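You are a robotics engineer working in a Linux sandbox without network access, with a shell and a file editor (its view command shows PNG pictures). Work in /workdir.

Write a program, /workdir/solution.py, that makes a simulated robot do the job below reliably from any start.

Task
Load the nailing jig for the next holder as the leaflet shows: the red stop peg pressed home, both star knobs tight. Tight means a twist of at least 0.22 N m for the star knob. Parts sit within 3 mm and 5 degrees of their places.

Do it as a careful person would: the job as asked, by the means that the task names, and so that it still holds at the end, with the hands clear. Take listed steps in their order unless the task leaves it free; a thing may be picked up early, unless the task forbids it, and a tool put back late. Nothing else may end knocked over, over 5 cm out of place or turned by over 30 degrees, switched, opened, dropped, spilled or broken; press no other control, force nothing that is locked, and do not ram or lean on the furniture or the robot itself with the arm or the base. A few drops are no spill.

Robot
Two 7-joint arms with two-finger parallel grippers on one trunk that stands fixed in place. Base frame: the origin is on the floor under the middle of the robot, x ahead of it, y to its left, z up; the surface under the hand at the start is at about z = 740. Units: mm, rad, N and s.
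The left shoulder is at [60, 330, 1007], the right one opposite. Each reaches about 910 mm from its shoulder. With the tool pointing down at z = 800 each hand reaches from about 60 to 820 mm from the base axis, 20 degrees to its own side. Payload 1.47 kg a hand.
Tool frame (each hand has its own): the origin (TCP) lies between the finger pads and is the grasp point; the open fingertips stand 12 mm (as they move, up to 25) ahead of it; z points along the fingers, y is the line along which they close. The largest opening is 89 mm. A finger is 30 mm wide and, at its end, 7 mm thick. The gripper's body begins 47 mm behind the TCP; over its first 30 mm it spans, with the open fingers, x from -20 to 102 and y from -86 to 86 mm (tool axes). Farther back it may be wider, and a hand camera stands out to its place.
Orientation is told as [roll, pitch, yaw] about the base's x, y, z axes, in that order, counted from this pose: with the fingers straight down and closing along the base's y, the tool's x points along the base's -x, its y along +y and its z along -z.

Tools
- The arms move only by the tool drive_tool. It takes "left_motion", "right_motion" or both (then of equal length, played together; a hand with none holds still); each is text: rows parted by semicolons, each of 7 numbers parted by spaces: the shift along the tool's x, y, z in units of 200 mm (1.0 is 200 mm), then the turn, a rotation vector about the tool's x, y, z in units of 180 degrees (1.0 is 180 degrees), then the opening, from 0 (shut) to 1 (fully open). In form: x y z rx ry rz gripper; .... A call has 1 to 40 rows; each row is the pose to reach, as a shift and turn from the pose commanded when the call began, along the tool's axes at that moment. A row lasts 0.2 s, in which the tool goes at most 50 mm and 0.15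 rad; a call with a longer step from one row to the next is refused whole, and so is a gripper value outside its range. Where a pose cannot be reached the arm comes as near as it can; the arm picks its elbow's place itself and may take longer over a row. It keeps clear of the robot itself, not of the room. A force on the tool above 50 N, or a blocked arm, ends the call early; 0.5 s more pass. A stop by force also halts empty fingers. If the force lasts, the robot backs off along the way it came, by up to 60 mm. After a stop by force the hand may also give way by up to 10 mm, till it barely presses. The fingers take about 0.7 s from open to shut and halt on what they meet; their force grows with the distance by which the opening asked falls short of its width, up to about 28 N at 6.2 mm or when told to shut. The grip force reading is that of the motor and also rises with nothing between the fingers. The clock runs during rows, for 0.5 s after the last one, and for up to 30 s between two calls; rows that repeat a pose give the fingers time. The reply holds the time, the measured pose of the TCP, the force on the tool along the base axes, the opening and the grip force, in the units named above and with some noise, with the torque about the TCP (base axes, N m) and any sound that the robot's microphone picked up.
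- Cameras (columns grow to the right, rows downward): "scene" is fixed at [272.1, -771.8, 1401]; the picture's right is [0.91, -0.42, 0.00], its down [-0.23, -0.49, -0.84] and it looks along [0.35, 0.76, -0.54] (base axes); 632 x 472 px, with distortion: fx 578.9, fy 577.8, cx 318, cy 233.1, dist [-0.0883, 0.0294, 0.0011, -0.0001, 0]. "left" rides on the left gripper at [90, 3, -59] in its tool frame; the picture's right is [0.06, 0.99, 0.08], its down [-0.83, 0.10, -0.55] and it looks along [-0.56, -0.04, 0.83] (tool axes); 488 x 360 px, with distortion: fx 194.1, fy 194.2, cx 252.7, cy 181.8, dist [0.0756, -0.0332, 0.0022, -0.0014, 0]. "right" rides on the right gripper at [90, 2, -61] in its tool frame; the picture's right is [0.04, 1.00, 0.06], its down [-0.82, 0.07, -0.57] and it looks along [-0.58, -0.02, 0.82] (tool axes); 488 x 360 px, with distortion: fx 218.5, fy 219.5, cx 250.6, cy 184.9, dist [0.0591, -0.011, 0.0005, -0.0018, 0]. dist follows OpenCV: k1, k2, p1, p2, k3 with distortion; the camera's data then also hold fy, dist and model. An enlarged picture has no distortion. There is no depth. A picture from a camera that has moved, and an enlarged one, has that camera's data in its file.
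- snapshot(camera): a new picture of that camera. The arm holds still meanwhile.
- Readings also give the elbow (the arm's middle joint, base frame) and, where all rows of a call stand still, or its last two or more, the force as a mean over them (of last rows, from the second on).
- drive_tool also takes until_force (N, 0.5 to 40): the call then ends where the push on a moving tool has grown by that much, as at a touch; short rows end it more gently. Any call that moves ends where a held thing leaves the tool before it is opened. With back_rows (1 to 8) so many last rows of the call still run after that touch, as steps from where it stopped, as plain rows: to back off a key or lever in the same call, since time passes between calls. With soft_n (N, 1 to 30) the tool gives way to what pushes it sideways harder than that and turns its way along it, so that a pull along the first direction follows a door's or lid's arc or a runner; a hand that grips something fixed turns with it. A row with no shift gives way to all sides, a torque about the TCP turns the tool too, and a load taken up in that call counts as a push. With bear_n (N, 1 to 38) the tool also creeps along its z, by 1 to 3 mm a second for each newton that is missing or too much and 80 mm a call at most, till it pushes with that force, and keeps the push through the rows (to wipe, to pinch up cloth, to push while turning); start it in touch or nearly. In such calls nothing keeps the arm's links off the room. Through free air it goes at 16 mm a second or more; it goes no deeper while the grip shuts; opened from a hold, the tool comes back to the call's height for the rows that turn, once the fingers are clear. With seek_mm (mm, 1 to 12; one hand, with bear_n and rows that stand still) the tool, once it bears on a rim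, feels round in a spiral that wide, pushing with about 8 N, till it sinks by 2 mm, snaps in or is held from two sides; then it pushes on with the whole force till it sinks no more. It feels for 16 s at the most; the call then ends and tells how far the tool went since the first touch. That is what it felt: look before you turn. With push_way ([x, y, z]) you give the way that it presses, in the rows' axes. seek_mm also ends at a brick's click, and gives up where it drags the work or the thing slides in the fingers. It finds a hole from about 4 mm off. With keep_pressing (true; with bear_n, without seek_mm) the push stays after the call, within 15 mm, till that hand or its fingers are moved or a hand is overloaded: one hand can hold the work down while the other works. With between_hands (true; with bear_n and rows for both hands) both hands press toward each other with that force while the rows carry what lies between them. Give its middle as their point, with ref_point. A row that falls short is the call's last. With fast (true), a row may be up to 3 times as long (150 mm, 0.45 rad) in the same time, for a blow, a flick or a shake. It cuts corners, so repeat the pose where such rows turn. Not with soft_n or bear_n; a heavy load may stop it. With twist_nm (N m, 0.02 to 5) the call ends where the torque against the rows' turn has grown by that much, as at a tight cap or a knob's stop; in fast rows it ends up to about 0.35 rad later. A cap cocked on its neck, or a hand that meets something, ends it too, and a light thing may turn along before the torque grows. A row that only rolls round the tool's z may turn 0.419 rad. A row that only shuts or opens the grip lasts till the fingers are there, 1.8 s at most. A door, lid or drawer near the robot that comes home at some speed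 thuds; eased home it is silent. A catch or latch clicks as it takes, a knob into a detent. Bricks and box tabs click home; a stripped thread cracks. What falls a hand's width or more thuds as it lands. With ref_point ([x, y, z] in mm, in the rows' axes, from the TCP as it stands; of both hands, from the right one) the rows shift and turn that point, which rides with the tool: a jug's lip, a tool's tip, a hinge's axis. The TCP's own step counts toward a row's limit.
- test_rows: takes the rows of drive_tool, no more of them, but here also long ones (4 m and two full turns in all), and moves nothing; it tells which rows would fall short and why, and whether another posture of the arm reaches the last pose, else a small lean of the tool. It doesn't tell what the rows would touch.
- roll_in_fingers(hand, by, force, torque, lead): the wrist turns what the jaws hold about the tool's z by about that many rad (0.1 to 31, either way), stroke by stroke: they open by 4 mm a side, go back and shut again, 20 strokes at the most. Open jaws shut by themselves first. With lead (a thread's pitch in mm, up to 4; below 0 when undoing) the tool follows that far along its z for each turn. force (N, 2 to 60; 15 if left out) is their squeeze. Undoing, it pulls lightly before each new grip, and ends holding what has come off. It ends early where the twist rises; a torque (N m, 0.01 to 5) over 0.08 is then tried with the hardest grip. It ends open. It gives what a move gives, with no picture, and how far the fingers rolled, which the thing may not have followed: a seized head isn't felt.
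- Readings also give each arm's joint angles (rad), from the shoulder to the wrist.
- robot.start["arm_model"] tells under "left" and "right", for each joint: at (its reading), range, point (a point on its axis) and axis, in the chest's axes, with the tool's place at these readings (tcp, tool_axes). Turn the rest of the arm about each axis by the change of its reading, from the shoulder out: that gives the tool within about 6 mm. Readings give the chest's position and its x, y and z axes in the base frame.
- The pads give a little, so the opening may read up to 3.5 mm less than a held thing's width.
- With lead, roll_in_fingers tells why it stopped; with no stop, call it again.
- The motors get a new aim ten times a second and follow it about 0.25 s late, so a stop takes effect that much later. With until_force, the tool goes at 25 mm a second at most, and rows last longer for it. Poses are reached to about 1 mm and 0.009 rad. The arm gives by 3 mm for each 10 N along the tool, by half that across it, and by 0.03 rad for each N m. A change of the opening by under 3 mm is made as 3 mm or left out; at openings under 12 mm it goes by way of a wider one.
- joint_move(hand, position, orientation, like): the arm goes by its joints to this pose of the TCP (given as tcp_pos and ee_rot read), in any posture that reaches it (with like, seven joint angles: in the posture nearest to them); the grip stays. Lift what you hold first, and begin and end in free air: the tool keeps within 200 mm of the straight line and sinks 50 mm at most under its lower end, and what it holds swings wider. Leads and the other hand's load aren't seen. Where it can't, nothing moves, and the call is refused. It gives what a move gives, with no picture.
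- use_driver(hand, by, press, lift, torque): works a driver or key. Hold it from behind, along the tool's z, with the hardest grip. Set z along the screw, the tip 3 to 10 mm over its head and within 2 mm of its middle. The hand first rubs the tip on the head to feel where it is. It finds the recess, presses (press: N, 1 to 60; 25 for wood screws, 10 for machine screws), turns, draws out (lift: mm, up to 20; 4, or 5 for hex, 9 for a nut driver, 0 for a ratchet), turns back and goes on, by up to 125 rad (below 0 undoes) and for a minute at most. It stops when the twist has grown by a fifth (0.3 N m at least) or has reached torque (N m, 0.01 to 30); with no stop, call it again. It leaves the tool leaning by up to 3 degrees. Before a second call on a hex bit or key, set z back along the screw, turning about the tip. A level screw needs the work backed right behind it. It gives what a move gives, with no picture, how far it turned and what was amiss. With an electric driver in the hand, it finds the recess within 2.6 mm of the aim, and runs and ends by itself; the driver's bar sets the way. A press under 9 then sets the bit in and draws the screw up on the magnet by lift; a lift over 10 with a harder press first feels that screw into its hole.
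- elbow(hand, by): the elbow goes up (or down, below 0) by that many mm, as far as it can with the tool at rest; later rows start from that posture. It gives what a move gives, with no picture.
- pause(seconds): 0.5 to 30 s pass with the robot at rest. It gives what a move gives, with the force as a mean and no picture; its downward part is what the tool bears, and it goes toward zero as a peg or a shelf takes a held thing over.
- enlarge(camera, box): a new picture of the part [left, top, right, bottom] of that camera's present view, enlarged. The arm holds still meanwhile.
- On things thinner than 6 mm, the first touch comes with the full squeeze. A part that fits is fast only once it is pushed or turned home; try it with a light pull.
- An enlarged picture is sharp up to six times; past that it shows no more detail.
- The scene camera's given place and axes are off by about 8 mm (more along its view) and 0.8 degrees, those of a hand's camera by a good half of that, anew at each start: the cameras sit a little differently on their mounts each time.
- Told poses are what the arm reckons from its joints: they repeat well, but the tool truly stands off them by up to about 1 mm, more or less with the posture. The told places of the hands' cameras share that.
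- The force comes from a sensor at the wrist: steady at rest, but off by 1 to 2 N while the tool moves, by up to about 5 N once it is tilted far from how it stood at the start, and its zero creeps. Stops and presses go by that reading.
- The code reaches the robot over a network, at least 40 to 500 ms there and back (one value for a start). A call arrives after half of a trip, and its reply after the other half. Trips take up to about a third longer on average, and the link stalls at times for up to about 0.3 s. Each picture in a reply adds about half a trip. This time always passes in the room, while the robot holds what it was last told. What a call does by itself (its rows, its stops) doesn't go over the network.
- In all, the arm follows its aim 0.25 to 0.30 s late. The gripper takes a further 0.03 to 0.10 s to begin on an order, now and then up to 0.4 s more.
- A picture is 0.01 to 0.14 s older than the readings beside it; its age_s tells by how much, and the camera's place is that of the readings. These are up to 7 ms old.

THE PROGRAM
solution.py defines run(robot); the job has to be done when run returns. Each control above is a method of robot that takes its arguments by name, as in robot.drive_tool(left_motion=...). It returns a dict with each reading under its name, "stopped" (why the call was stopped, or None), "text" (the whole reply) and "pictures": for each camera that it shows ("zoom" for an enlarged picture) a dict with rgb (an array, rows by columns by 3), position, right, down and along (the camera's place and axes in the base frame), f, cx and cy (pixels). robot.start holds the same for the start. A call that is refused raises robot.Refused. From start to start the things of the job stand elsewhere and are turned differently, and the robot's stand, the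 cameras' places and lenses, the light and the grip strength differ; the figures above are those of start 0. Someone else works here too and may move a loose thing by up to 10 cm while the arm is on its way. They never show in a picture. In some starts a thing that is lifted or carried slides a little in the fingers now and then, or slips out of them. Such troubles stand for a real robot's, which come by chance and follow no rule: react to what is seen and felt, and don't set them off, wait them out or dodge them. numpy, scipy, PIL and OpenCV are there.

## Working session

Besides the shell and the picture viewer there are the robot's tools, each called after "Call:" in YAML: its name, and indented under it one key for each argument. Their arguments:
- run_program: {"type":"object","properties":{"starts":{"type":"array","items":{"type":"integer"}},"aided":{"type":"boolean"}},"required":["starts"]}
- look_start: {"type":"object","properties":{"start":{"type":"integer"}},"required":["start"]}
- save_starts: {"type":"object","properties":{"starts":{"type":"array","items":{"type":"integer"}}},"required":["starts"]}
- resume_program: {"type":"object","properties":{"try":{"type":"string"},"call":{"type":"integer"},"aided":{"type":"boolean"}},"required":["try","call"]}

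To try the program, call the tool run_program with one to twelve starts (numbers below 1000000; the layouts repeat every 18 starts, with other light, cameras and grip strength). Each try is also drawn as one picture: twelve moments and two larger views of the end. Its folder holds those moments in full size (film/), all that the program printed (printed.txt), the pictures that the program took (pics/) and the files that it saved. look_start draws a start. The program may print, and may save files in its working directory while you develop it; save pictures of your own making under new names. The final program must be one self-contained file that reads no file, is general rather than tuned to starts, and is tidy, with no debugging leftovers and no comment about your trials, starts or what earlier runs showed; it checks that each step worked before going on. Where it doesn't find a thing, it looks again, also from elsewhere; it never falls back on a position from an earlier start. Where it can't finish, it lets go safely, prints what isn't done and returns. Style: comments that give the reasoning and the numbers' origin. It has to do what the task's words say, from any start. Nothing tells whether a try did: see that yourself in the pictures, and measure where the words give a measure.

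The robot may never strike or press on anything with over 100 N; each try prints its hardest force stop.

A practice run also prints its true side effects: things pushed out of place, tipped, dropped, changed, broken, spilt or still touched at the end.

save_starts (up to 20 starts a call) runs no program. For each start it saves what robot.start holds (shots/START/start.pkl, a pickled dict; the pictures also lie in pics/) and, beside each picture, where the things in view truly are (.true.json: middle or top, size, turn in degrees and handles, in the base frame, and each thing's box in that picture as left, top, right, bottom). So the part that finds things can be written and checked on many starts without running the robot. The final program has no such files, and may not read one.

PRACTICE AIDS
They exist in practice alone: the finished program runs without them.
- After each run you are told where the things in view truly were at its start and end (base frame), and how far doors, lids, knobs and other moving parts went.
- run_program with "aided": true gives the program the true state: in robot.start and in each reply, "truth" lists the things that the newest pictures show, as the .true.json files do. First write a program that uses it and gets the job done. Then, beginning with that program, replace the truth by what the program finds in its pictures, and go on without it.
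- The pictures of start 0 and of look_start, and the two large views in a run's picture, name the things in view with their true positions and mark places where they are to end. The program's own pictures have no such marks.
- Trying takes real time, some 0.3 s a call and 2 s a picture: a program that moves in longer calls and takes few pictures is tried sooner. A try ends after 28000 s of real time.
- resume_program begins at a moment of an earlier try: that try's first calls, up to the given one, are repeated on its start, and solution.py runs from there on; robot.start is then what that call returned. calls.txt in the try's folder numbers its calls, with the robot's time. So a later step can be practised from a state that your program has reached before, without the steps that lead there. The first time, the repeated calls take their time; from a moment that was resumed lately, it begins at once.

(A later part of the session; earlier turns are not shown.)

```bash
cd /workdir/dev; cat src/p7_job.py
```

```text
# --------------------------------------------------------------------------
# The job
# --------------------------------------------------------------------------
class Job(Bench):
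    """The leaflet's steps, each with its check, and what to do when one fails."""

    def __init__(self, robot):
        super().__init__(robot)
        self.begun = False
        self.fastened = []                 # names of parts, once for each time that they proved fast
        self.homes = {}                    # kind: the pose from which one was last taken
        self.mishap = None                 # the kind that fell or jammed since the jig was examined
        self.chance = np.random.default_rng(0)

    def seat(self, part):
        return self.jig.pose @ scaled(part.seat, self.scale)

    def ways(self, part, body=None):
        return Ways(self.arms, part, self.jig, self.room(body), self.table,
                    lambda: self.chance.random() * self.failures)

    def begin(self):
        """Find all things first: each one is also in the way of the hands."""
        (left, right), views = zip(*map(self.calibrate, self.arms))
        # The two arms differ by up to 3 mm, and by up to 1 % in the scale.
        self.anchor = left.pose @ step_of(six_of(inv(left.pose) @ right.pose) / 2)
        self.jig = Body(SHAPES["jig"], self.anchor, (left.scale + right.scale) / 2)
        self.find_leaflet(views)
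        for kind in ("core", "guide", "knob", "side", "peg"):
            self.stock(kind, thorough=False)
        self.begun = True

    def forget(self, body, stray=False):
        """A body is not where it was thought to be."""
        body.stray = body.stray or stray
        self.loose = [other for other in self.loose if other is not body]
        self.seated = {name: other for name, other in self.seated.items() if other is not body}
        self.fastened = [name for name in self.fastened if name in self.seated]
        self.missed[body.kind] = body

    # ---- taking ----
    def take(self, way, body):
        """Look once more from just behind the grip, go in by touch and shut the fingers."""
        arm, grip = way.arm, way.grip
        if not arm.go(back(body.pose @ grip.tool, 35), until_force=5):
            raise Trouble("the hand met something")
        if self.sight(arm, body) < SEEN or tilt_of(body.pose @ grip.tool) > tilt_of(arm.tool) + 15:
            raise Trouble("it is no longer where it was")
        arm.go(back(body.pose @ grip.tool, 30), 10, until_force=5)
        arm.feel(body.pose @ grip.tool, 5, 2.5)
        if (inv(body.pose @ grip.tool) @ arm.tool)[2, 3] < -3:
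            raise Trouble("the fingers met something")
        arm.open_to(0)
        # The pads give: the opening may read 3.5 mm less than the width.
        if not max(grip.width - 4.5, 4) < arm.opening < grip.width + 3:
            arm.open_to(way.opening)
            raise Trouble("the fingers missed it")
        pose = inv(arm.tool) @ body.pose
        pose[1, 3] -= (pose @ grip.tool)[1, 3]         # the pads centre it
        arm.load, arm.grip = Body(body.shape, pose, self.scale, arm), grip

    def pick(self, way, body):
        """Take a loose part and lift it; a tight seat may hold it with up to 35 N."""
        arm = way.arm
        self.park(self.other(arm))
        self.travel(arm, back(body.pose @ way.grip.tool, 35))
        arm.open_to(way.opening)
        self.forget(body)                              # should this fail, it is looked for anew
        if self.size_up(way, body, -EX) < SEEN or tilt_of(body.pose @ way.grip.tool) > STEEPEST + 5:
            raise Trouble("it is no longer where it was")
        self.take(way, body)
        if not body.stray:
            self.homes[body.kind] = body.pose
        if not arm.go(raised(arm.aim, 40), 15, until_force=35):
            self.release(arm, way.opening)
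            raise Trouble("it is stuck")
        return arm

    def fetch(self, part):
        """Pick up a part of this kind and give the arm that holds it; or else make it easier to get at."""
        bodies = list(filter(self.on_jig, self.lying(part.kind))) or self.lying(part.kind)
        if not bodies:
            raise Trouble("it is not to be found")
        choices = [(self.ways(part, body), body) for body in bodies]
        for plan in (Ways.straight, Ways.roundabout):
            # One that has fallen goes first, as it may lie on the other.
            options = [(not body.stray, *plan(ways, body.pose), body) for ways, body in choices]
            for *_, way, body in sorted(options, key=itemgetter(0, 1)):
                if way:
                    return self.pick(way, body)
        ways, body = max(choices, key=lambda choice: choice[1].stray)
        # A finger needs 25 mm of room beside the part, a knuckle 50 mm.
        stroke, own = ways.shoving(body), Obstacles(body.surface(3.0))
        gap = 25 if stroke and self.failures < 4 else 50
        cleared = self.clear(part.kind, lambda other: not own.miss(other.surface(3.0), gap))
        self.forget(body, stray=bool(stroke))
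        if stroke and not cleared:
            body.pose = shift(*stroke.track[-1]) @ body.pose
            self.shove(*stroke)
        if self.failures > 2 and self.lying(part.kind):
            return self.fetch(part)                    # its twin, then: the fingers go in by touch
        raise Trouble("no hand can get at it as it lies")

    def shove(self, arm, start, track, dragging):
        """Fingers that drag bear on the part with many times its weight; those that push stay clear
        of what is below them."""
        self.visit(arm, raised(start, 25))
        arm.open_to(0)
        if arm.go(raised(start, 25), until_force=4):
            touched = arm.feel(raised(start, -5 * dragging), 2)
            if not dragging:
                arm.go(raised(arm.aim, 2 * touched))
                arm.feel(shift(*track[-1]) @ arm.aim, 4, 2.5)
            elif touched:
                for step in np.diff(track, axis=0):
                    if not arm.go(shift(*step) @ arm.aim, 8, bear_n=5, push_way=(-arm.aim[2, :3]).tolist()):
                        break
        arm.go(raised(arm.aim, 60), 15)

    def slides(self, arm):
        """How the load may have slid between the pads, out to their very tips, and swung; held by
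        tapered edges, also turned."""
        pads, shifts = shift(0, 0, tip_ahead(arm.opening) - 7), shift(0, 0, 7.5) @ grid((13.5, 0, 18), 1.5)
        moves = [shifts @ pads @ turn(EY, pitch) @ turn(EZ, roll) @ inv(pads)
                 for pitch in range(-18, 19, 2) for roll in (range(-4, 5, 2) if arm.opening > 42 else [0])]
        return inv(arm.load.pose) @ np.concatenate(moves) @ arm.load.pose

    def hand_over(self, giver, way):
        """Pass the load to the other hand, which looks at it first; gives that arm."""
        taker, meeting = way.arm, way.pose @ giver.grip.tool
        self.visit(giver, meeting)
        giver.go(meeting)
        body = self.body(giver.load.kind, giver.tool @ giver.load.pose)
        taker.open_to(way.opening)
        taker.swing(back(way.pose @ way.grip.tool, 110))
        if self.size_up(way, body, 3 * giver.tool[:3, 2] - EX + EZ, self.slides(giver)) < SEEN:
            raise Trouble("the other hand does not see it")
        if differ(inv(giver.tool) @ body.pose, inv(giver.grip.tool), 9, 7):
            giver.load.pose = inv(giver.tool) @ body.pose
            giver.grip = giver.true_grip()
            raise Trouble("it has slid too far for the grip that the other hand meant to take")
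        self.take(way, body)
        self.release(giver, giver.opening + 14)
        giver.go(back(giver.aim, 70), 20)
        return taker

    def regrip(self, arm, ways):
        """Pass the load on if only the other hand can seat it; gives the arm that then holds it."""
        way = not ways.placing(arm, arm.grip) and ways.passing(arm, arm.grip)[1]
        return self.hand_over(arm, way) if way else arm

    # ---- putting ----
    def measure(self, arm):
        """How the load sits in the fingers."""
        if self.gauge(arm, arm.load, self.slides(arm), gliding(arm.load, EY, 2, 2)) < SEEN:
            raise Trouble("it is not in the fingers as it was")

    def lower(self, part, way, ways):
        """Bring the load over its seat and down until it touches; if that is too soon, up again
        and down a little to one side."""
        def goal():
            return self.jig.pose @ seat @ inv(arm.load.pose)
        arm, seat = way.arm, inv(self.jig.pose) @ way.pose
        self.visit(arm, way.pose @ way.grip.tool)
        self.measure(arm)
        over = arm.drawn_in(raised(goal(), ways.rise + 6), 40)
        if over is None or not ways.room.let_by(arm, way.pose @ inv(arm.load.pose), arm.opening + 4, (0.6, 2)):
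            arm.grip = arm.true_grip()
            raise Trouble("it has slid too far to be seated in the way that was meant")
        if np.linalg.norm((arm.aim - goal())[:2, 3]) > 4:
            arm.go(over, 15, until_force=part.force)
        # The guide's holes have play enough for its edge to catch on a pin: it slants away from them.
        slant = shift(*-1.2 * self.jig.pose[:3, 1] * (part.kind == "guide"))
        # A step aside is about twice what the pictures may err by.
        for x, y in ((0, 0), (0, 0), (1.2, 0), (-1.2, 0), (0, 1.2), (0, -1.2)):
            arm.go(raised(goal(), part.hover), 10, until_force=part.force)
            self.measure(arm)
            arm.go(shift(x, y, part.hover) @ goal(), 10, until_force=part.force)
            if not arm.feel(shift(x, y, -3) @ slant @ goal(), part.force):
                arm.go(raised(arm.aim, 2), 5)          # or the hand would spring down as the fingers open
            if (arm.tool - goal())[2, 3] < part.short and (part.kind != "knob" or self.engage(arm)):
                return
            arm.go(raised(arm.aim, 6), 10)
        self.mishap = part.kind
        raise Trouble("it does not go into its seat")

    def release(self, arm, opening):
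        """Let go and draw back; gives the load as it then stands."""
        body = self.body(arm.load.kind, arm.tool @ arm.load.pose)
        arm.load = None
        arm.open_to(opening)
        arm.go(back(arm.aim, 40), 10)
        return body

    def resting_places(self, arm, room):
        """Where such a part stood before; else clear spots of the table, with the hand above it, first
        those between the arms. The fingertips may reach below it, so it hangs a little clear."""
        load = arm.load
        if load.kind in self.homes:
            yield from self.homes.pop(load.kind) @ np.array(TURNS[load.kind])
        up = max(np.r_[np.eye(3), -np.eye(3)], key=lambda axis: -axis @ load.pose[2, :3])
        rest = inv(frame(np.roll(up, 1), np.cross(up, np.roll(up, 1)), up, [0, 0, 0]))
        points = load.shape.surface(4.0) * self.scale
        height = self.table - apply(rest, points)[:, 2].min()
        for (gap, clear), y, x, yaw in product([(45, 4), (25, 4), (12, 15)], sorted(range(-360, 361, 40), key=abs),
                                               range(470, 720, 40), range(0, 360, 90)):
            pose = shift(x, y, height + clear) @ turn(EZ, yaw) @ rest
            if on_table(self.jig, apply(pose, points)) and room.miss(apply(raised(pose, gap), points), gap):
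                yield pose

    def put_down(self, arm):
        """Set the load down by touch, outside the jig. It may settle, so it is then looked for anew."""
        ways, arm.grip = self.ways(self.waiting(arm.load.kind)[0]), arm.true_grip()
        places = (ways.access(arm, arm.grip, pose) for pose in self.resting_places(arm, ways.room))
        way = next(filter(None, places), None)
        if way is None:
            raise Trouble("there is no room to put it down")
        goal = way.pose @ arm.grip.tool
        self.visit(arm, goal)
        if arm.go(raised(goal, 40), until_force=4):
            arm.feel(raised(goal, -20), 4)
        self.forget(self.release(arm, way.opening), stray=True)

    def examine(self, arm, part):
        """Look at a part in the jig: its shift (mm) and turn (degrees) from its seat, or None."""
        body = self.seated[part.name]
        before = body.pose
        if self.gauge(arm, body, grid((6, 6, 6), 1.2), spread(2, 2), [self.seat(part)]) < SEEN:
            body.pose = before
            return None
        off = inv(self.seat(part)) @ body.pose
        turned = min(np.linalg.norm(six_of(off @ alike)[3:]) for alike in TURNS[part.kind])
        return off[:3, 3], angle(off[:3, 2], EZ) if part.kind in ("peg", "knob") else np.degrees(turned)

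    def confirm(self, arm, part):
        """A part that is not in its seat counts as loose again. The task allows 3 mm and 5 degrees;
        the pictures are good to about 0.7 mm and 0.5 degrees. A peg stands proud until it is pressed;
        a guide that is not flat would squeeze the face slat aside."""
        body, most = self.seated[part.name], 1.3 if part.kind == "guide" else 3.5
        for _ in range(2):
            found = self.examine(arm, part)
            if found and np.linalg.norm(found[0][:2 if part.kind == "peg" else 3]) < 2.3 and found[1] < most:
                return
            self.visit(arm, self.over_jig(arm))
        self.forget(body, stray=True)
        if found:
            self.loose.append(body)
        raise Trouble("the %s is not in its seat" % part.name)

    def over_jig(self, arm):
        """A pose from which the camera sees all of the jig."""
        return pointing_down(*self.jig.pose[:2, 3] - (20, 0), self.table + 200, 10 * arm.sign)

    def review(self):
        """See that a mishap has not shifted the parts that no others hold down."""
        self.mishap = None
        self.visit(self.right, self.over_jig(self.right))
        for part in reversed(PARTS):
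            if part.name in self.seated and part.kind not in ("peg", "knob"):
                self.confirm(self.right, part)
                if part.kind in ("face", "guide"):
                    break

    def clear(self, due, hinders):
        """Move one part that is in the way of the kind that is due to a free spot; True if it was done."""
        for body in self.loose:
            if body.kind != due and self.waiting(body.kind) and hinders(body):
                ways = self.ways(self.waiting(body.kind)[0], body)
                way = ways.straight(body.pose)[1] or ways.roundabout(body.pose)[1]
                if way:
                    body.stray = True                  # so that it is not put back there
                    self.put_down(self.regrip(self.pick(way, body), ways))
                    self.stock(body.kind)
                    return True
        return False

    def load(self, part):
        """Bring a part into its seat, from wherever it is: on the table, or still in a hand."""
        arm = next((arm for arm in self.arms if arm.load), None)
        if arm and arm.load.kind != part.kind:
            arm = self.put_down(arm)
        if arm is None:
            # What has fallen is found first, or it would be taken for the part that it covers.
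            found = [self.stock(kind) for kind in dict.fromkeys([self.mishap or part.kind, part.kind])]
            if self.mishap and all(found):
                self.review()
            self.clear(part.kind, lambda body: body.stray and self.on_jig(body))
            arm = self.fetch(part)
        ways = self.ways(part)
        arm = self.regrip(arm, ways)
        way = ways.placing(arm, arm.grip)
        if way is None:
            self.put_down(arm)
            raise Trouble("as it was held it could not be seated")
        self.lower(part, way, ways)
        self.seated[part.name] = self.release(arm, way.opening)
        if part.kind != "knob":                        # that one was tried with a pull
            self.confirm(arm, part)

    # ---- fastening ----
    def upright_over(self, body, place, width, yaws):
        """The easier arm, and its tool pose with the fingertips at this place on the body."""
        options = [(arm, back(place @ turn(EZ, yaw) @ DOWN, tip_ahead(width)))
                   for arm in self.arms for yaw in yaws]
        room = self.room(body)
        for arm, tool in sorted(options, key=lambda option: strain(*option)):
            if arm.posture(raised(tool, 40)) is not None and room.let_by(arm, tool, width + 14):
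                return arm, tool
        raise Trouble("no hand can get at it")

    def press(self, part):
        """Press the peg home with the shut fingers; gripped, it would slide up between them."""
        top = raised(self.seat(part), PEG_TOP * self.scale)
        arm, tool = self.upright_over(self.seated[part.name], top, 0, range(0, 360, 15))
        self.visit(arm, raised(tool, 35))
        arm.open_to(0)
        arm.go(raised(tool, 14), 10, until_force=3)
        touched = arm.feel(raised(tool, -5), 3)
        # The arm gives way under the push, sideways too, which would cock the peg in its hole.
        # So the push grows in steps, and each one takes back the drift and yields to the side force
        # of the last. Push fits take up to 35 N; the robot stops at 50 N.
        rest, start, moved, snapped = arm.rest_force(), arm.tool, np.zeros(3), False
        for _ in range(25 if touched else 0):
            push, drift = arm.read("ft_force") - rest, (arm.tool - start) @ (0, 0, tip_ahead(0), 1)
            firm = push[2] > 25 if snapped else push[2] > 40 and np.linalg.norm(push[:2]) < 3
            if firm or (arm.tool - tool)[2, 3] < -5:
                break
            step = np.r_[0.2 * push[:2] - 0.8 * drift[:2], -np.clip(0.5 * (43 - push[2]), 0, 3.5)]
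            reply = arm.drive([shift(*step) @ arm.aim] * 3)
            moved += step
            snapped = snapped or "snap" in reply["text"]
            if reply["stopped"]:
                break
        arm.go(shift(*-moved) @ arm.aim, 8)
        arm.go(raised(tool, 40))
        arm.open_to(60)
        found = self.examine(arm, part)
        # Unpressed it stands 5 mm proud. Where the pictures don't show it, the sound has to do.
        if not (found[0][2] < 1.5 + snapped if found else snapped):
            self.confirm(arm, part)
            raise Trouble("it has not gone home")
        self.fastened.append(part.name)

    def engage(self, arm):
        """Start the knob on its stud under a light push, and try it with a light pull: the fingers
        must not open before the thread holds it."""
        start, knob = arm.aim, arm.aim @ arm.load.pose
        free = 165 + arm.sign * np.degrees(arm.read("joint angles")[6])      # what the wrist can still turn
        path = [knob @ turn(EZ, -yaw) @ inv(arm.load.pose) for yaw in np.arange(0, min(free, 300), 8)]
        arm.drive(path, bear_n=5)
        low = arm.tool
        arm.feel(raised(arm.aim, 9), 9, 1.0)
        if (arm.tool - low)[2, 3] < 3.5:
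            arm.go(low, 5)
            return True
        arm.drive([raised(pose, 9) for pose in path[::-1] + [start]], until_force=9)
        return False

    def tighten(self, part):
        """Turn a knob until the wrist feels the twist, and see that it is down on the guide."""
        knob, width = self.seated[part.name], 35.5 * self.scale
        place = shift(*self.seat(part)[:2, 3], knob.pose[2, 3] + 4) @ turn(EZ, yaw_of(knob.pose))
        arm, tool = self.upright_over(knob, place, width, range(0, 360, 60))
        self.visit(arm, raised(tool, 20))
        arm.open_to(width + 14)
        arm.go(raised(tool, 20), 10, until_force=4)
        arm.feel(tool, 4)
        arm.open_to(0)
        gripped, firm, rolled = abs(arm.opening - width) < 4, False, 0.0
        # It takes about five turns, of which one call makes three. The twist asked for is well over
        # the 0.22 N m of the task, as the wrist feels it only to some 0.05 N m.
        for _ in range(5 if gripped else 0):
            reply = arm.call("roll_in_fingers", hand=arm.side, by=25.0, torque=0.33, lead=1.5 * self.scale)
            arm.aim = arm.tool
            firm, rolled = "torque asked for" in reply["text"], rolled + reply["fingers rolled"]
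            if firm:
                break
        arm.open_to(width + 14)
        arm.go(raised(arm.aim, 40), 10)
        found = self.examine(arm, part)
        if not gripped and not found:
            self.forget(knob, stray=True)
        # Half a radian may be the fingers settling on the lobes. More than that may have drawn the
        # guide down from under the other knob, whose second try then counts no longer.
        if rolled > 0.6:
            self.fastened = list(dict.fromkeys(self.fastened))
        if not firm or (found and found[0][2] > 3):
            raise Trouble("it is not tight on the guide")
        self.fastened.append(part.name)

    # ---- the whole ----
    def steps(self):
        """What is still to do, in the leaflet's order: (name, action)."""
        if not self.begun:
            yield "find the jig", self.begin
        for part in PARTS:
            if part.name not in self.seated:
                yield "seat the " + part.name, partial(self.load, part)
            if part.kind == "peg" and part.name not in self.fastened:
                yield "press the stop peg home", partial(self.press, part)
            if part.kind == "knob" and part.name not in self.fastened:
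                yield "tighten the " + part.name, partial(self.tighten, part)
        for part in PARTS:
            if part.kind == "knob" and self.fastened.count(part.name) < 2:
                yield "try the %s again" % part.name, partial(self.tighten, part)

    def recover(self, let_go):
        """Note what has fallen, back empty hands off, and if asked put down what is held."""
        self.left.call("pause", seconds=1.5)           # emptied fingers shut, what fell comes to rest
        for arm in self.arms:
            arm.aim = arm.tool
            if arm.load and arm.opening < 3:
                self.forget(self.body(arm.load.kind, arm.tool @ arm.load.pose), stray=True)
                arm.load, self.mishap = None, arm.load.kind
            if not arm.load and self.headroom(arm, arm.tool) < 100:
                arm.go(back(arm.aim, 50), 15, until_force=10)
        for arm in self.arms:
            if arm.load and let_go:
                self.put_down(arm)

    def attempt(self, name, action):
        """True if the action worked; else tell why not."""
        try:
            action()
            return True
        except (Trouble, self.left.robot.Refused, ValueError) as trouble:     # the last: a fit broke down
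            print("Could not %s: %s." % (name, trouble))
            return False

    def run(self):
        """A step gets twelve tries in a row, and the fourteen steps about four each on the whole.
        A part that fails twice as it is held is put down and taken anew."""
        for _ in range(55):
            step = next(self.steps(), None)
            if step is None or self.failures == 12:
                break
            self.failures = 0 if self.attempt(*step) else self.failures + 1
            if self.failures:
                self.attempt("get clear", partial(self.recover, self.failures % 2 == 0))
        for arm in self.arms:
            if arm.load:
                self.attempt("let go", partial(self.put_down, arm))
        for arm in self.arms:
            self.attempt("take the %s hand away" % arm.side, partial(self.park, arm))
        undone = [name for name, _ in self.steps()]
        print("Not done: %s." % "; ".join(undone) if undone else "The jig is loaded.")


def run(robot):
    Job(robot).run()
```

```bash
cd /workdir/dev; cat src/p4_arm.py; sed -n 1,112p src/p5_plan.py
```

```text
# --------------------------------------------------------------------------
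# The arms
# --------------------------------------------------------------------------
DOWN = np.diag([-1.0, 1.0, -1.0, 1.0])     # the tool at roll = pitch = yaw = 0
WIDEST = 88.8                              # what the opening reads when fully open
WRIST = 120.0                              # the forearm bulges 110 mm beside the wrist's first joint
OVER_ALL = 135.0                           # the studs, the tallest things, end 115 mm over the table


class Trouble(Exception):
    """A step did not work out; the job then looks at how things are and tries again."""


def pointing_down(x, y, z, yaw):
    """A tool pose; at yaw 0 the camera is on the robot's side of the hand."""
    return shift(x, y, z) @ turn(EZ, yaw) @ DOWN


def camera_pose(picture):
    axes = Rotation.from_matrix(np.c_[picture["right"], picture["down"], picture["along"]])
    return frame(*axes.as_matrix().T, picture["position"])


class Arm:
    """One arm, its gripper and its camera; readings is shared and always the newest."""

    def __init__(self, robot, readings, side):
        self.robot, self.readings, self.side = robot, readings, side
        self.sign = 1 if side == "left" else -1
        self.model = readings["arm_model"][side]
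        self.chest = frame(*np.array(readings["chest axes"]), readings["chest position"])
        self.shoulder = apply(self.chest, self.model["point"][0])
        self.asked = WIDEST
        self.load = self.grip = None       # the body in the fingers, and how it was taken
        self.fix = np.eye(4)               # the true camera in the frame of the told one
        self.wall = shift(0, 450) @ turn(EX, 90)       # z points into the room; measured with the jig
        self.lens = self.call("snapshot", camera=side)["pictures"][side]
        self.mount = inv(self.tool) @ camera_pose(self.lens)
        self.camera = camera_shape(*self.mount[:3, 3])
        self.aim = self.tool               # the pose last commanded, as far as it is known

    def call(self, name, **arguments):
        """Every call also tells whether the load is still there: no part is thinner than 5 mm."""
        reply = getattr(self.robot, name)(**arguments)
        self.readings.update(reply)
        if self.load and name != "pause" and (self.opening < 3 or "left the tool" in reply["text"]):
            raise Trouble("it has slipped out of the fingers")
        return reply

    def read(self, name):
        return np.array(self.readings[self.side + "_" + name], float)

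    @property
    def tool(self):
        rotation = Rotation.from_euler("xyz", self.read("ee_rot")).as_matrix()
        return frame(*rotation.T, self.read("tcp_pos")) @ DOWN

    @property
    def opening(self):
        return float(self.read("opening"))

    def true_grip(self):
        """The grip as the load now sits in it, rather than as it was meant."""
        return self.grip._replace(tool=inv(self.load.pose))

    def outline(self, opening):
        """Points on the fingers, and on the rest of the hand, in the tool frame."""
        opening = round(2 * opening) / 2
        return (finger_shape(opening).surface(2.5),
                np.r_[hand_shape(opening).surface(6.0), self.camera.surface(6.0)])

    def bulk(self):
        """Points on the hand as it is now, and on its load."""
        return np.concatenate(self.outline(self.opening) + ((self.load.surface(4.0),) if self.load else ()))

    def chain(self, joints):
        """The tool's pose and a point and the direction of each joint's axis."""
        T, points, axes = self.chest, [], []
        for q, at, point, axis in zip(joints, *(self.model[k] for k in ("at", "point", "axis"))):
            point, axis = np.array(point), unit(np.array(axis))
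            points.append(apply(T, point))
            axes.append(T[:3, :3] @ axis)
            T = T @ shift(*point) @ turn(axis, np.degrees(q - at)) @ shift(*-point)
        return T @ frame(*self.model["tool_axes"], self.model["tcp"]), np.array(points), np.array(axes)

    def posture(self, goal):
        """The plain posture at this pose, or None: joint 3 at zero, so that the elbow stays over
        the line from shoulder to wrist. Left to itself the elbow drifts out toward the wall."""
        # By the arm's model the wrist bends 250 mm behind the TCP, within 800 mm of the shoulder.
        hub = apply(goal, [0.0, 0.0, -250.0]) - self.shoulder
        if np.linalg.norm(hub) > 800:
            return None
        bearing = np.arctan2(hub[1], hub[0])
        # Start from the tool pointing down, and lean it over to the goal in a few damped steps.
        # A radian weighs as much as 300 mm, about the length of a link.
        lean = np.cross(-EZ, goal[:3, 2])
        lean = unit(lean) * np.radians(angle(-EZ, goal[:3, 2]))
        upright = step_of(np.r_[0, 0, 0, -lean]) @ goal
        roll = wrap(self.sign * (yaw_of(upright @ DOWN) - np.degrees(bearing)) - 180.0)
        joints = np.array([-self.sign * bearing, 0.3, 0.0, 1.5, 0.0, 1.3, np.radians(roll)])
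        for share in np.minimum(np.arange(40) / 12.0, 1.0):
            aim = step_of(np.r_[0, 0, 0, lean * share]) @ upright
            aim[:3, 3] = self.shoulder + hub + 250.0 * aim[:3, 2]
            tool, points, axes = self.chain(joints)
            error = np.r_[(aim - tool)[:3, 3] / 300.0, six_of(aim @ inv(tool))[3:]]
            if share == 1.0 and np.linalg.norm(error) < 1e-3:
                joints[6] = np.radians(wrap(np.degrees(joints[6])))
                low, high = np.array(self.model["range"]).T
                clear = apply(inv(self.wall), points[4])[2] > WRIST
                return joints if clear and np.all((joints > low + 0.1) & (joints < high - 0.1)) else None
            J = np.r_[np.cross(axes, tool[:3, 3] - points).T / 300.0, axes.T]
            J[:, 2] = 0.0
            step = J.T @ np.linalg.solve(J @ J.T + 1e-4 * np.eye(6), error)
            joints += step * min(1.0, 0.3 / np.abs(step).max())
        return None

    def follows(self, poses):
        """Whether the arm can come down from over all things and go through these poses. With the
        hand nearly in line with the forearm the wrist would whirl round, and throw the elbow out."""
        over = raised(poses[0], 130)
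        over[:2, 3] += 0.1 * (self.shoulder - over[:3, 3])[:2]
        postures = list(takewhile(lambda joints: joints is not None, map(self.posture, [*poses, over])))
        return len(postures) > len(poses) and np.ptp(postures, axis=0)[4:].max() < 0.8

    def drawn_in(self, tool, most):
        """The pose, drawn toward the shoulder by up to most mm if it is out of reach; or None."""
        inward = unit((self.shoulder - tool[:3, 3]) * (1, 1, 0))
        poses = (shift(*inward * distance) @ tool for distance in range(0, most + 1, 4))
        return next((pose for pose in poses if self.posture(pose) is not None), None)

    def drive(self, poses, **stops):
        """Rows count from the commanded pose, which is not told. It is reckoned along, and drawn
        a little toward the measured pose, which strays from it by some 0.5 mm at each move."""
        back, grip = inv(self.aim), np.clip(self.asked / WIDEST, 0.0, 1.0)
        steps = [six_of(back @ pose) / np.repeat([200.0, np.pi], 3) for pose in poses]
        rows = ";".join(" ".join("%.5f" % v for v in (*step, grip)) for step in steps)
        reply = self.call("drive_tool", **{self.side + "_motion": rows}, **stops)
        lost = reply["stopped"] or differ(poses[-1], self.tool, 2.5, 1.5)
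        self.aim = self.tool if lost else poses[-1] @ step_of(0.25 * six_of(inv(poses[-1]) @ self.tool))
        return reply

    def go(self, goal, speed=30.0, **stops):
        """Go straight, at most speed mm a row, gently at both ends; False if the arm was stopped."""
        six = six_of(inv(self.aim) @ goal)
        # The sine profile's longest step is pi / 2 of the mean; a row may turn by 0.15 rad.
        count = np.pi / 2 * max(np.linalg.norm(six[:3]) / speed, np.linalg.norm(six[3:]) / 0.12)
        count = int(np.clip(np.ceil(count), 1, 40))
        shares = 0.5 - 0.5 * np.cos(np.arange(1, count + 1) * np.pi / count)
        return not self.drive([self.aim @ step_of(six * share) for share in shares], **stops)["stopped"]

    def feel(self, goal, force, speed=1.5):
        """Creep straight on; True at a touch. The arm stops 0.25 s late, which at 1.5 mm a row
        is 2 mm or 6 N more."""
        six = six_of(inv(self.aim) @ goal)
        count = int(np.clip(np.ceil(np.linalg.norm(six[:3]) / speed), 1, 40))
        path = [self.aim @ step_of(six * k / count) for k in range(1, count + 1)]
        return bool(self.drive(path, until_force=force)["stopped"])

    def swing(self, goal, splits=3):
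        """Go by the joints, through free air, into the plain posture at the goal."""
        joints = self.posture(goal)
        if joints is None:
            raise Trouble("a pose is out of the %s arm's reach" % self.side)
        angles = Rotation.from_matrix((goal @ DOWN)[:3, :3]).as_euler("xyz")
        try:
            reply = self.call("joint_move", hand=self.side, position=goal[:3, 3].tolist(),
                              orientation=angles.tolist(), like=joints.tolist())
        except self.robot.Refused as refusal:
            if not splits:
                raise Trouble("the %s arm was refused: %s" % (self.side, refusal))
            # A long way may be refused where its halves are not.
            self.swing(self.chain((self.read("joint angles") + joints) / 2)[0], splits - 1)
            return self.swing(goal, splits - 1)
        self.aim = self.tool if reply["stopped"] else goal
        if reply["stopped"]:
            raise Trouble("the %s arm was stopped: %s" % (self.side, reply["stopped"]))

    def rest_force(self):
        """The force as a mean over rows that stand still."""
        self.drive([self.aim] * 3)
        return self.read("ft_force")

    def open_to(self, opening):
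        self.asked = min(opening, WIDEST)
        self.drive([self.aim] * 2)

    def boxes(self, points, margin, count):
        """Up to count boxes of the picture that show these points and margin mm around them."""
        lens, size = self.lens, np.array(self.lens["rgb"].shape[1::-1])
        q = apply(inv(self.tool @ self.mount @ self.fix), points).reshape(-1, 3)
        depth = np.maximum(q[:, 2:], 20.0)
        at, rim = np.array([lens["cx"], lens["cy"]]) + lens["f"] * q[:, :2] / depth, lens["f"] * margin / depth
        low, high = np.clip(at - rim, 0, size), np.clip(at + rim, 0, size)

        def share(group):
            return (high[group].max(0) - low[group].min(0)) / size
        groups = [np.arange(len(at))]
        # Halve the largest box again and again; a picture is sharp up to six times.
        while len(groups) < count and share(groups[-1]).max() > 0.2:
            group = groups.pop()
            along = at[group, share(group).argmax()]
            first = along <= (along.min() + along.max()) / 2
            groups = sorted(groups + [g for g in (group[first], group[~first]) if len(g)],
                            key=lambda g: share(g).max())
            if first.all():
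                break
        for group in groups:
            half = size / 2 * np.clip(share(group).max(), 1 / 6, 1.0)
            middle = np.clip((low[group].min(0) + high[group].max(0)) / 2, half, size - half)
            yield [int(round(v)) for v in (*(middle - half), *(middle + half))]


# --------------------------------------------------------------------------
# The leaflet, and ways to bring a part to its seat
# --------------------------------------------------------------------------
def side_seat(side):
    return side_frame(side) @ shift(-0.4, side * 4.2, 45.42) @ turn(EY, -SIDE_TAPER) @ UPRIGHT


# Seats are in the jig's frame. From hover mm above its seat, clear of what guides it, a part goes
# down by touch, until the force; it is in if it stops at most short mm above the seat. The forces
# are well over the 2 N by which the sensor errs on the move. The peg still has to be pressed in by
# 5 mm, and a knob screwed down by 7 mm.
Part = namedtuple("Part", "name kind seat hover force short")
GUIDE_LEVEL = SIDE_TOP + SLAT_THICK + 1.2  # the slats' edges are not quite level
PARTS = [
    Part("core", "core", np.eye(4), 42, 10, 2.5),
    Part("far side slat", "side", side_seat(1), 38, 5, 2.5),
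    Part("near side slat", "side", side_seat(-1), 38, 5, 2.5),
    Part("face slat", "face", shift(0, 0, SIDE_TOP + SLAT_THICK / 2 + 0.4), 20, 5, 2.5),
    Part("stop peg", "peg", shift(*PEG_HOLE, 0), 17, 8, 9.0),
    Part("nail guide", "guide", shift(0, 0, GUIDE_LEVEL), 18, 6, 2.5),
    Part("left knob", "knob", shift(-STUD_X, 0, GUIDE_LEVEL + GUIDE_THICK), 13, 4, 9.5),
    Part("right knob", "knob", shift(STUD_X, 0, GUIDE_LEVEL + GUIDE_THICK), 13, 4, 9.5),
]

# The turns that leave a part looking the same.
TURNS = {
    "core": [np.eye(4)], "guide": [np.eye(4)],
    "side": [np.eye(4), turn(EX, 180)], "face": [np.eye(4), turn(EX, 180)],
    "knob": [turn(EZ, yaw) for yaw in range(0, 360, 60)],
    "peg": [turn(EZ, yaw) for yaw in range(0, 360, 30)],
}

STEEPEST = 62.0                            # a hand tilted further would lie on the table
Grip = namedtuple("Grip", "cost tool width")       # the tool's pose in the part's frame
Way = namedtuple("Way", "arm grip pose opening")   # the part's pose, and the opening to come and go
Stroke = namedtuple("Stroke", "arm start track dragging")      # of shut fingers that shift a part


def back(tool, distance):
    """The tool drawn back along its fingers."""
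    return tool @ shift(0, 0, -distance)


def pinches(kind, s):
    """Where the fingertips may stand on a part of scale s: (cost, place, width).

    The place's z points to the hand, and the fingers close along its y. Deep pinches near the
    middle cost least; the dear ones serve a part that has fallen over.
    """
    below, flank = turn(EX, 180), turn(EX, -90)

    def across(half, taper, x):
        """A tapered part meets the pads at their edge, 14.6 mm from their middle."""
        return 2 * (half * s - np.tan(np.radians(taper)) * (x - 14.6))

    if kind in ("core", "guide"):
        base, length, width = (CORE_BODY, 80.8, CORE_HANDLE) if kind == "core" else (GUIDE_THICK, 48, GUIDE_HANDLE)
        for up in (3.5, 6, 8.5, 11):
            yield 3 + up / 5, shift(0, 0, base * s + up) @ turn(EZ, 90), length * s
            for x in (0, -18, 18) if kind == "core" else (0,):
                yield up / 5 + abs(x) / 12, shift(x, 0, base * s + up), width * s
    if kind == "core":
        for x in (-42, 0, 42):
            yield 4, below @ shift(x, 0, -20), across(33.43, TAPER, x)
            for side in (-1, 1):
                ledge = shift(x, side * (33.43 * s - 13), CORE_BODY * s / 2) @ turn(EX, -side * 90)
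                yield 4, turn(EZ, -side * TAPER) @ ledge, CORE_BODY * s
    if kind == "guide":
        for x in (25, 45):
            yield 4 + x / 25, below @ shift(x, 0, -9), across(41.5, TAPER, x)
    if kind in ("side", "face"):
        half, taper = (SIDE_HALF, SIDE_TAPER) if kind == "side" else (FACE_HALF, TAPER)
        for x in (0, -22, 22, -48, 48, -70, 70):
            for depth in (22, 17, 12):
                place = turn(EZ, -taper) @ shift(x, half * s - depth, 0) @ flank
                yield abs(x) / 25 + (22 - depth) / 8, place, SLAT_THICK * s
        for x in (0, 10, 14, 18, 22, -45, 45, 62, -70, 70):
            width = across(half, taper, x)
            for cost, beyond in ((0, 2), (1, -1.5), (3, -3)):
                place = shift(x, 0, -SLAT_THICK * s / 2 - beyond)
                yield cost + (x / 28) ** 2 + max(0, width - 81) / 1.5, place, width
    if kind == "peg":
        yield 0, shift(0, 0, (PEG_TOP - 24) * s), PEG_HEAD * s
        yield 4, shift(0, 0, 22 * s) @ turn(EY, 90) @ shift(0, 0, -8), 18.1 * s
    if kind == "knob":
        for yaw, width in ((0, 35.5), (-10, 37), (10, 37), (-20, 37.8), (20, 37.8), (30, 38)):
            for x, up in ((0, 4), (-5, 4), (5, 4), (0, 9.5)):
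                yield abs(yaw) / 6 + abs(x) / 4 + (up - 4) / 4, turn(EZ, yaw) @ shift(x, 0, up), width * s
        yield 4, below @ shift(0, 0, 1.7 - HUB_HIGH * s), HUB_WIDE * s


@lru_cache(maxsize=None)
def grips_on(kind, scale):
    """Each pinch with the camera to either side and the wrist leaning in the pads' plane: that
    gains reach, and lets two hands hold one part. A knob is to be turned, so it is held straight."""
    leans = (0,) if kind == "knob" else (0, -10, 10, -20, 20, -30, 30, 45, 60)
    return [Grip(cost, back(alike @ place @ turn(EZ, side) @ DOWN @ turn(EY, lean), tip_ahead(width)), width)
            for cost, place, width in pinches(kind, scale) if width < WIDEST - 4
            for alike in TURNS[kind] for side in (0, 180) for lean in leans]


def tilt_of(tool):
    return angle(tool[:3, 2], -EZ)


def strain(arm, tool):
    """What speaks against a pose: a tilted tool, a stretched arm, and a wrist far from the roll
    that has the camera on the robot's side and most of a turn to the right left."""
    x, y, _ = back(tool, 250)[:3, 3] - arm.shoulder
    roll = wrap(yaw_of(tool @ DOWN) - np.degrees(np.arctan2(y, x)) + 45)
```

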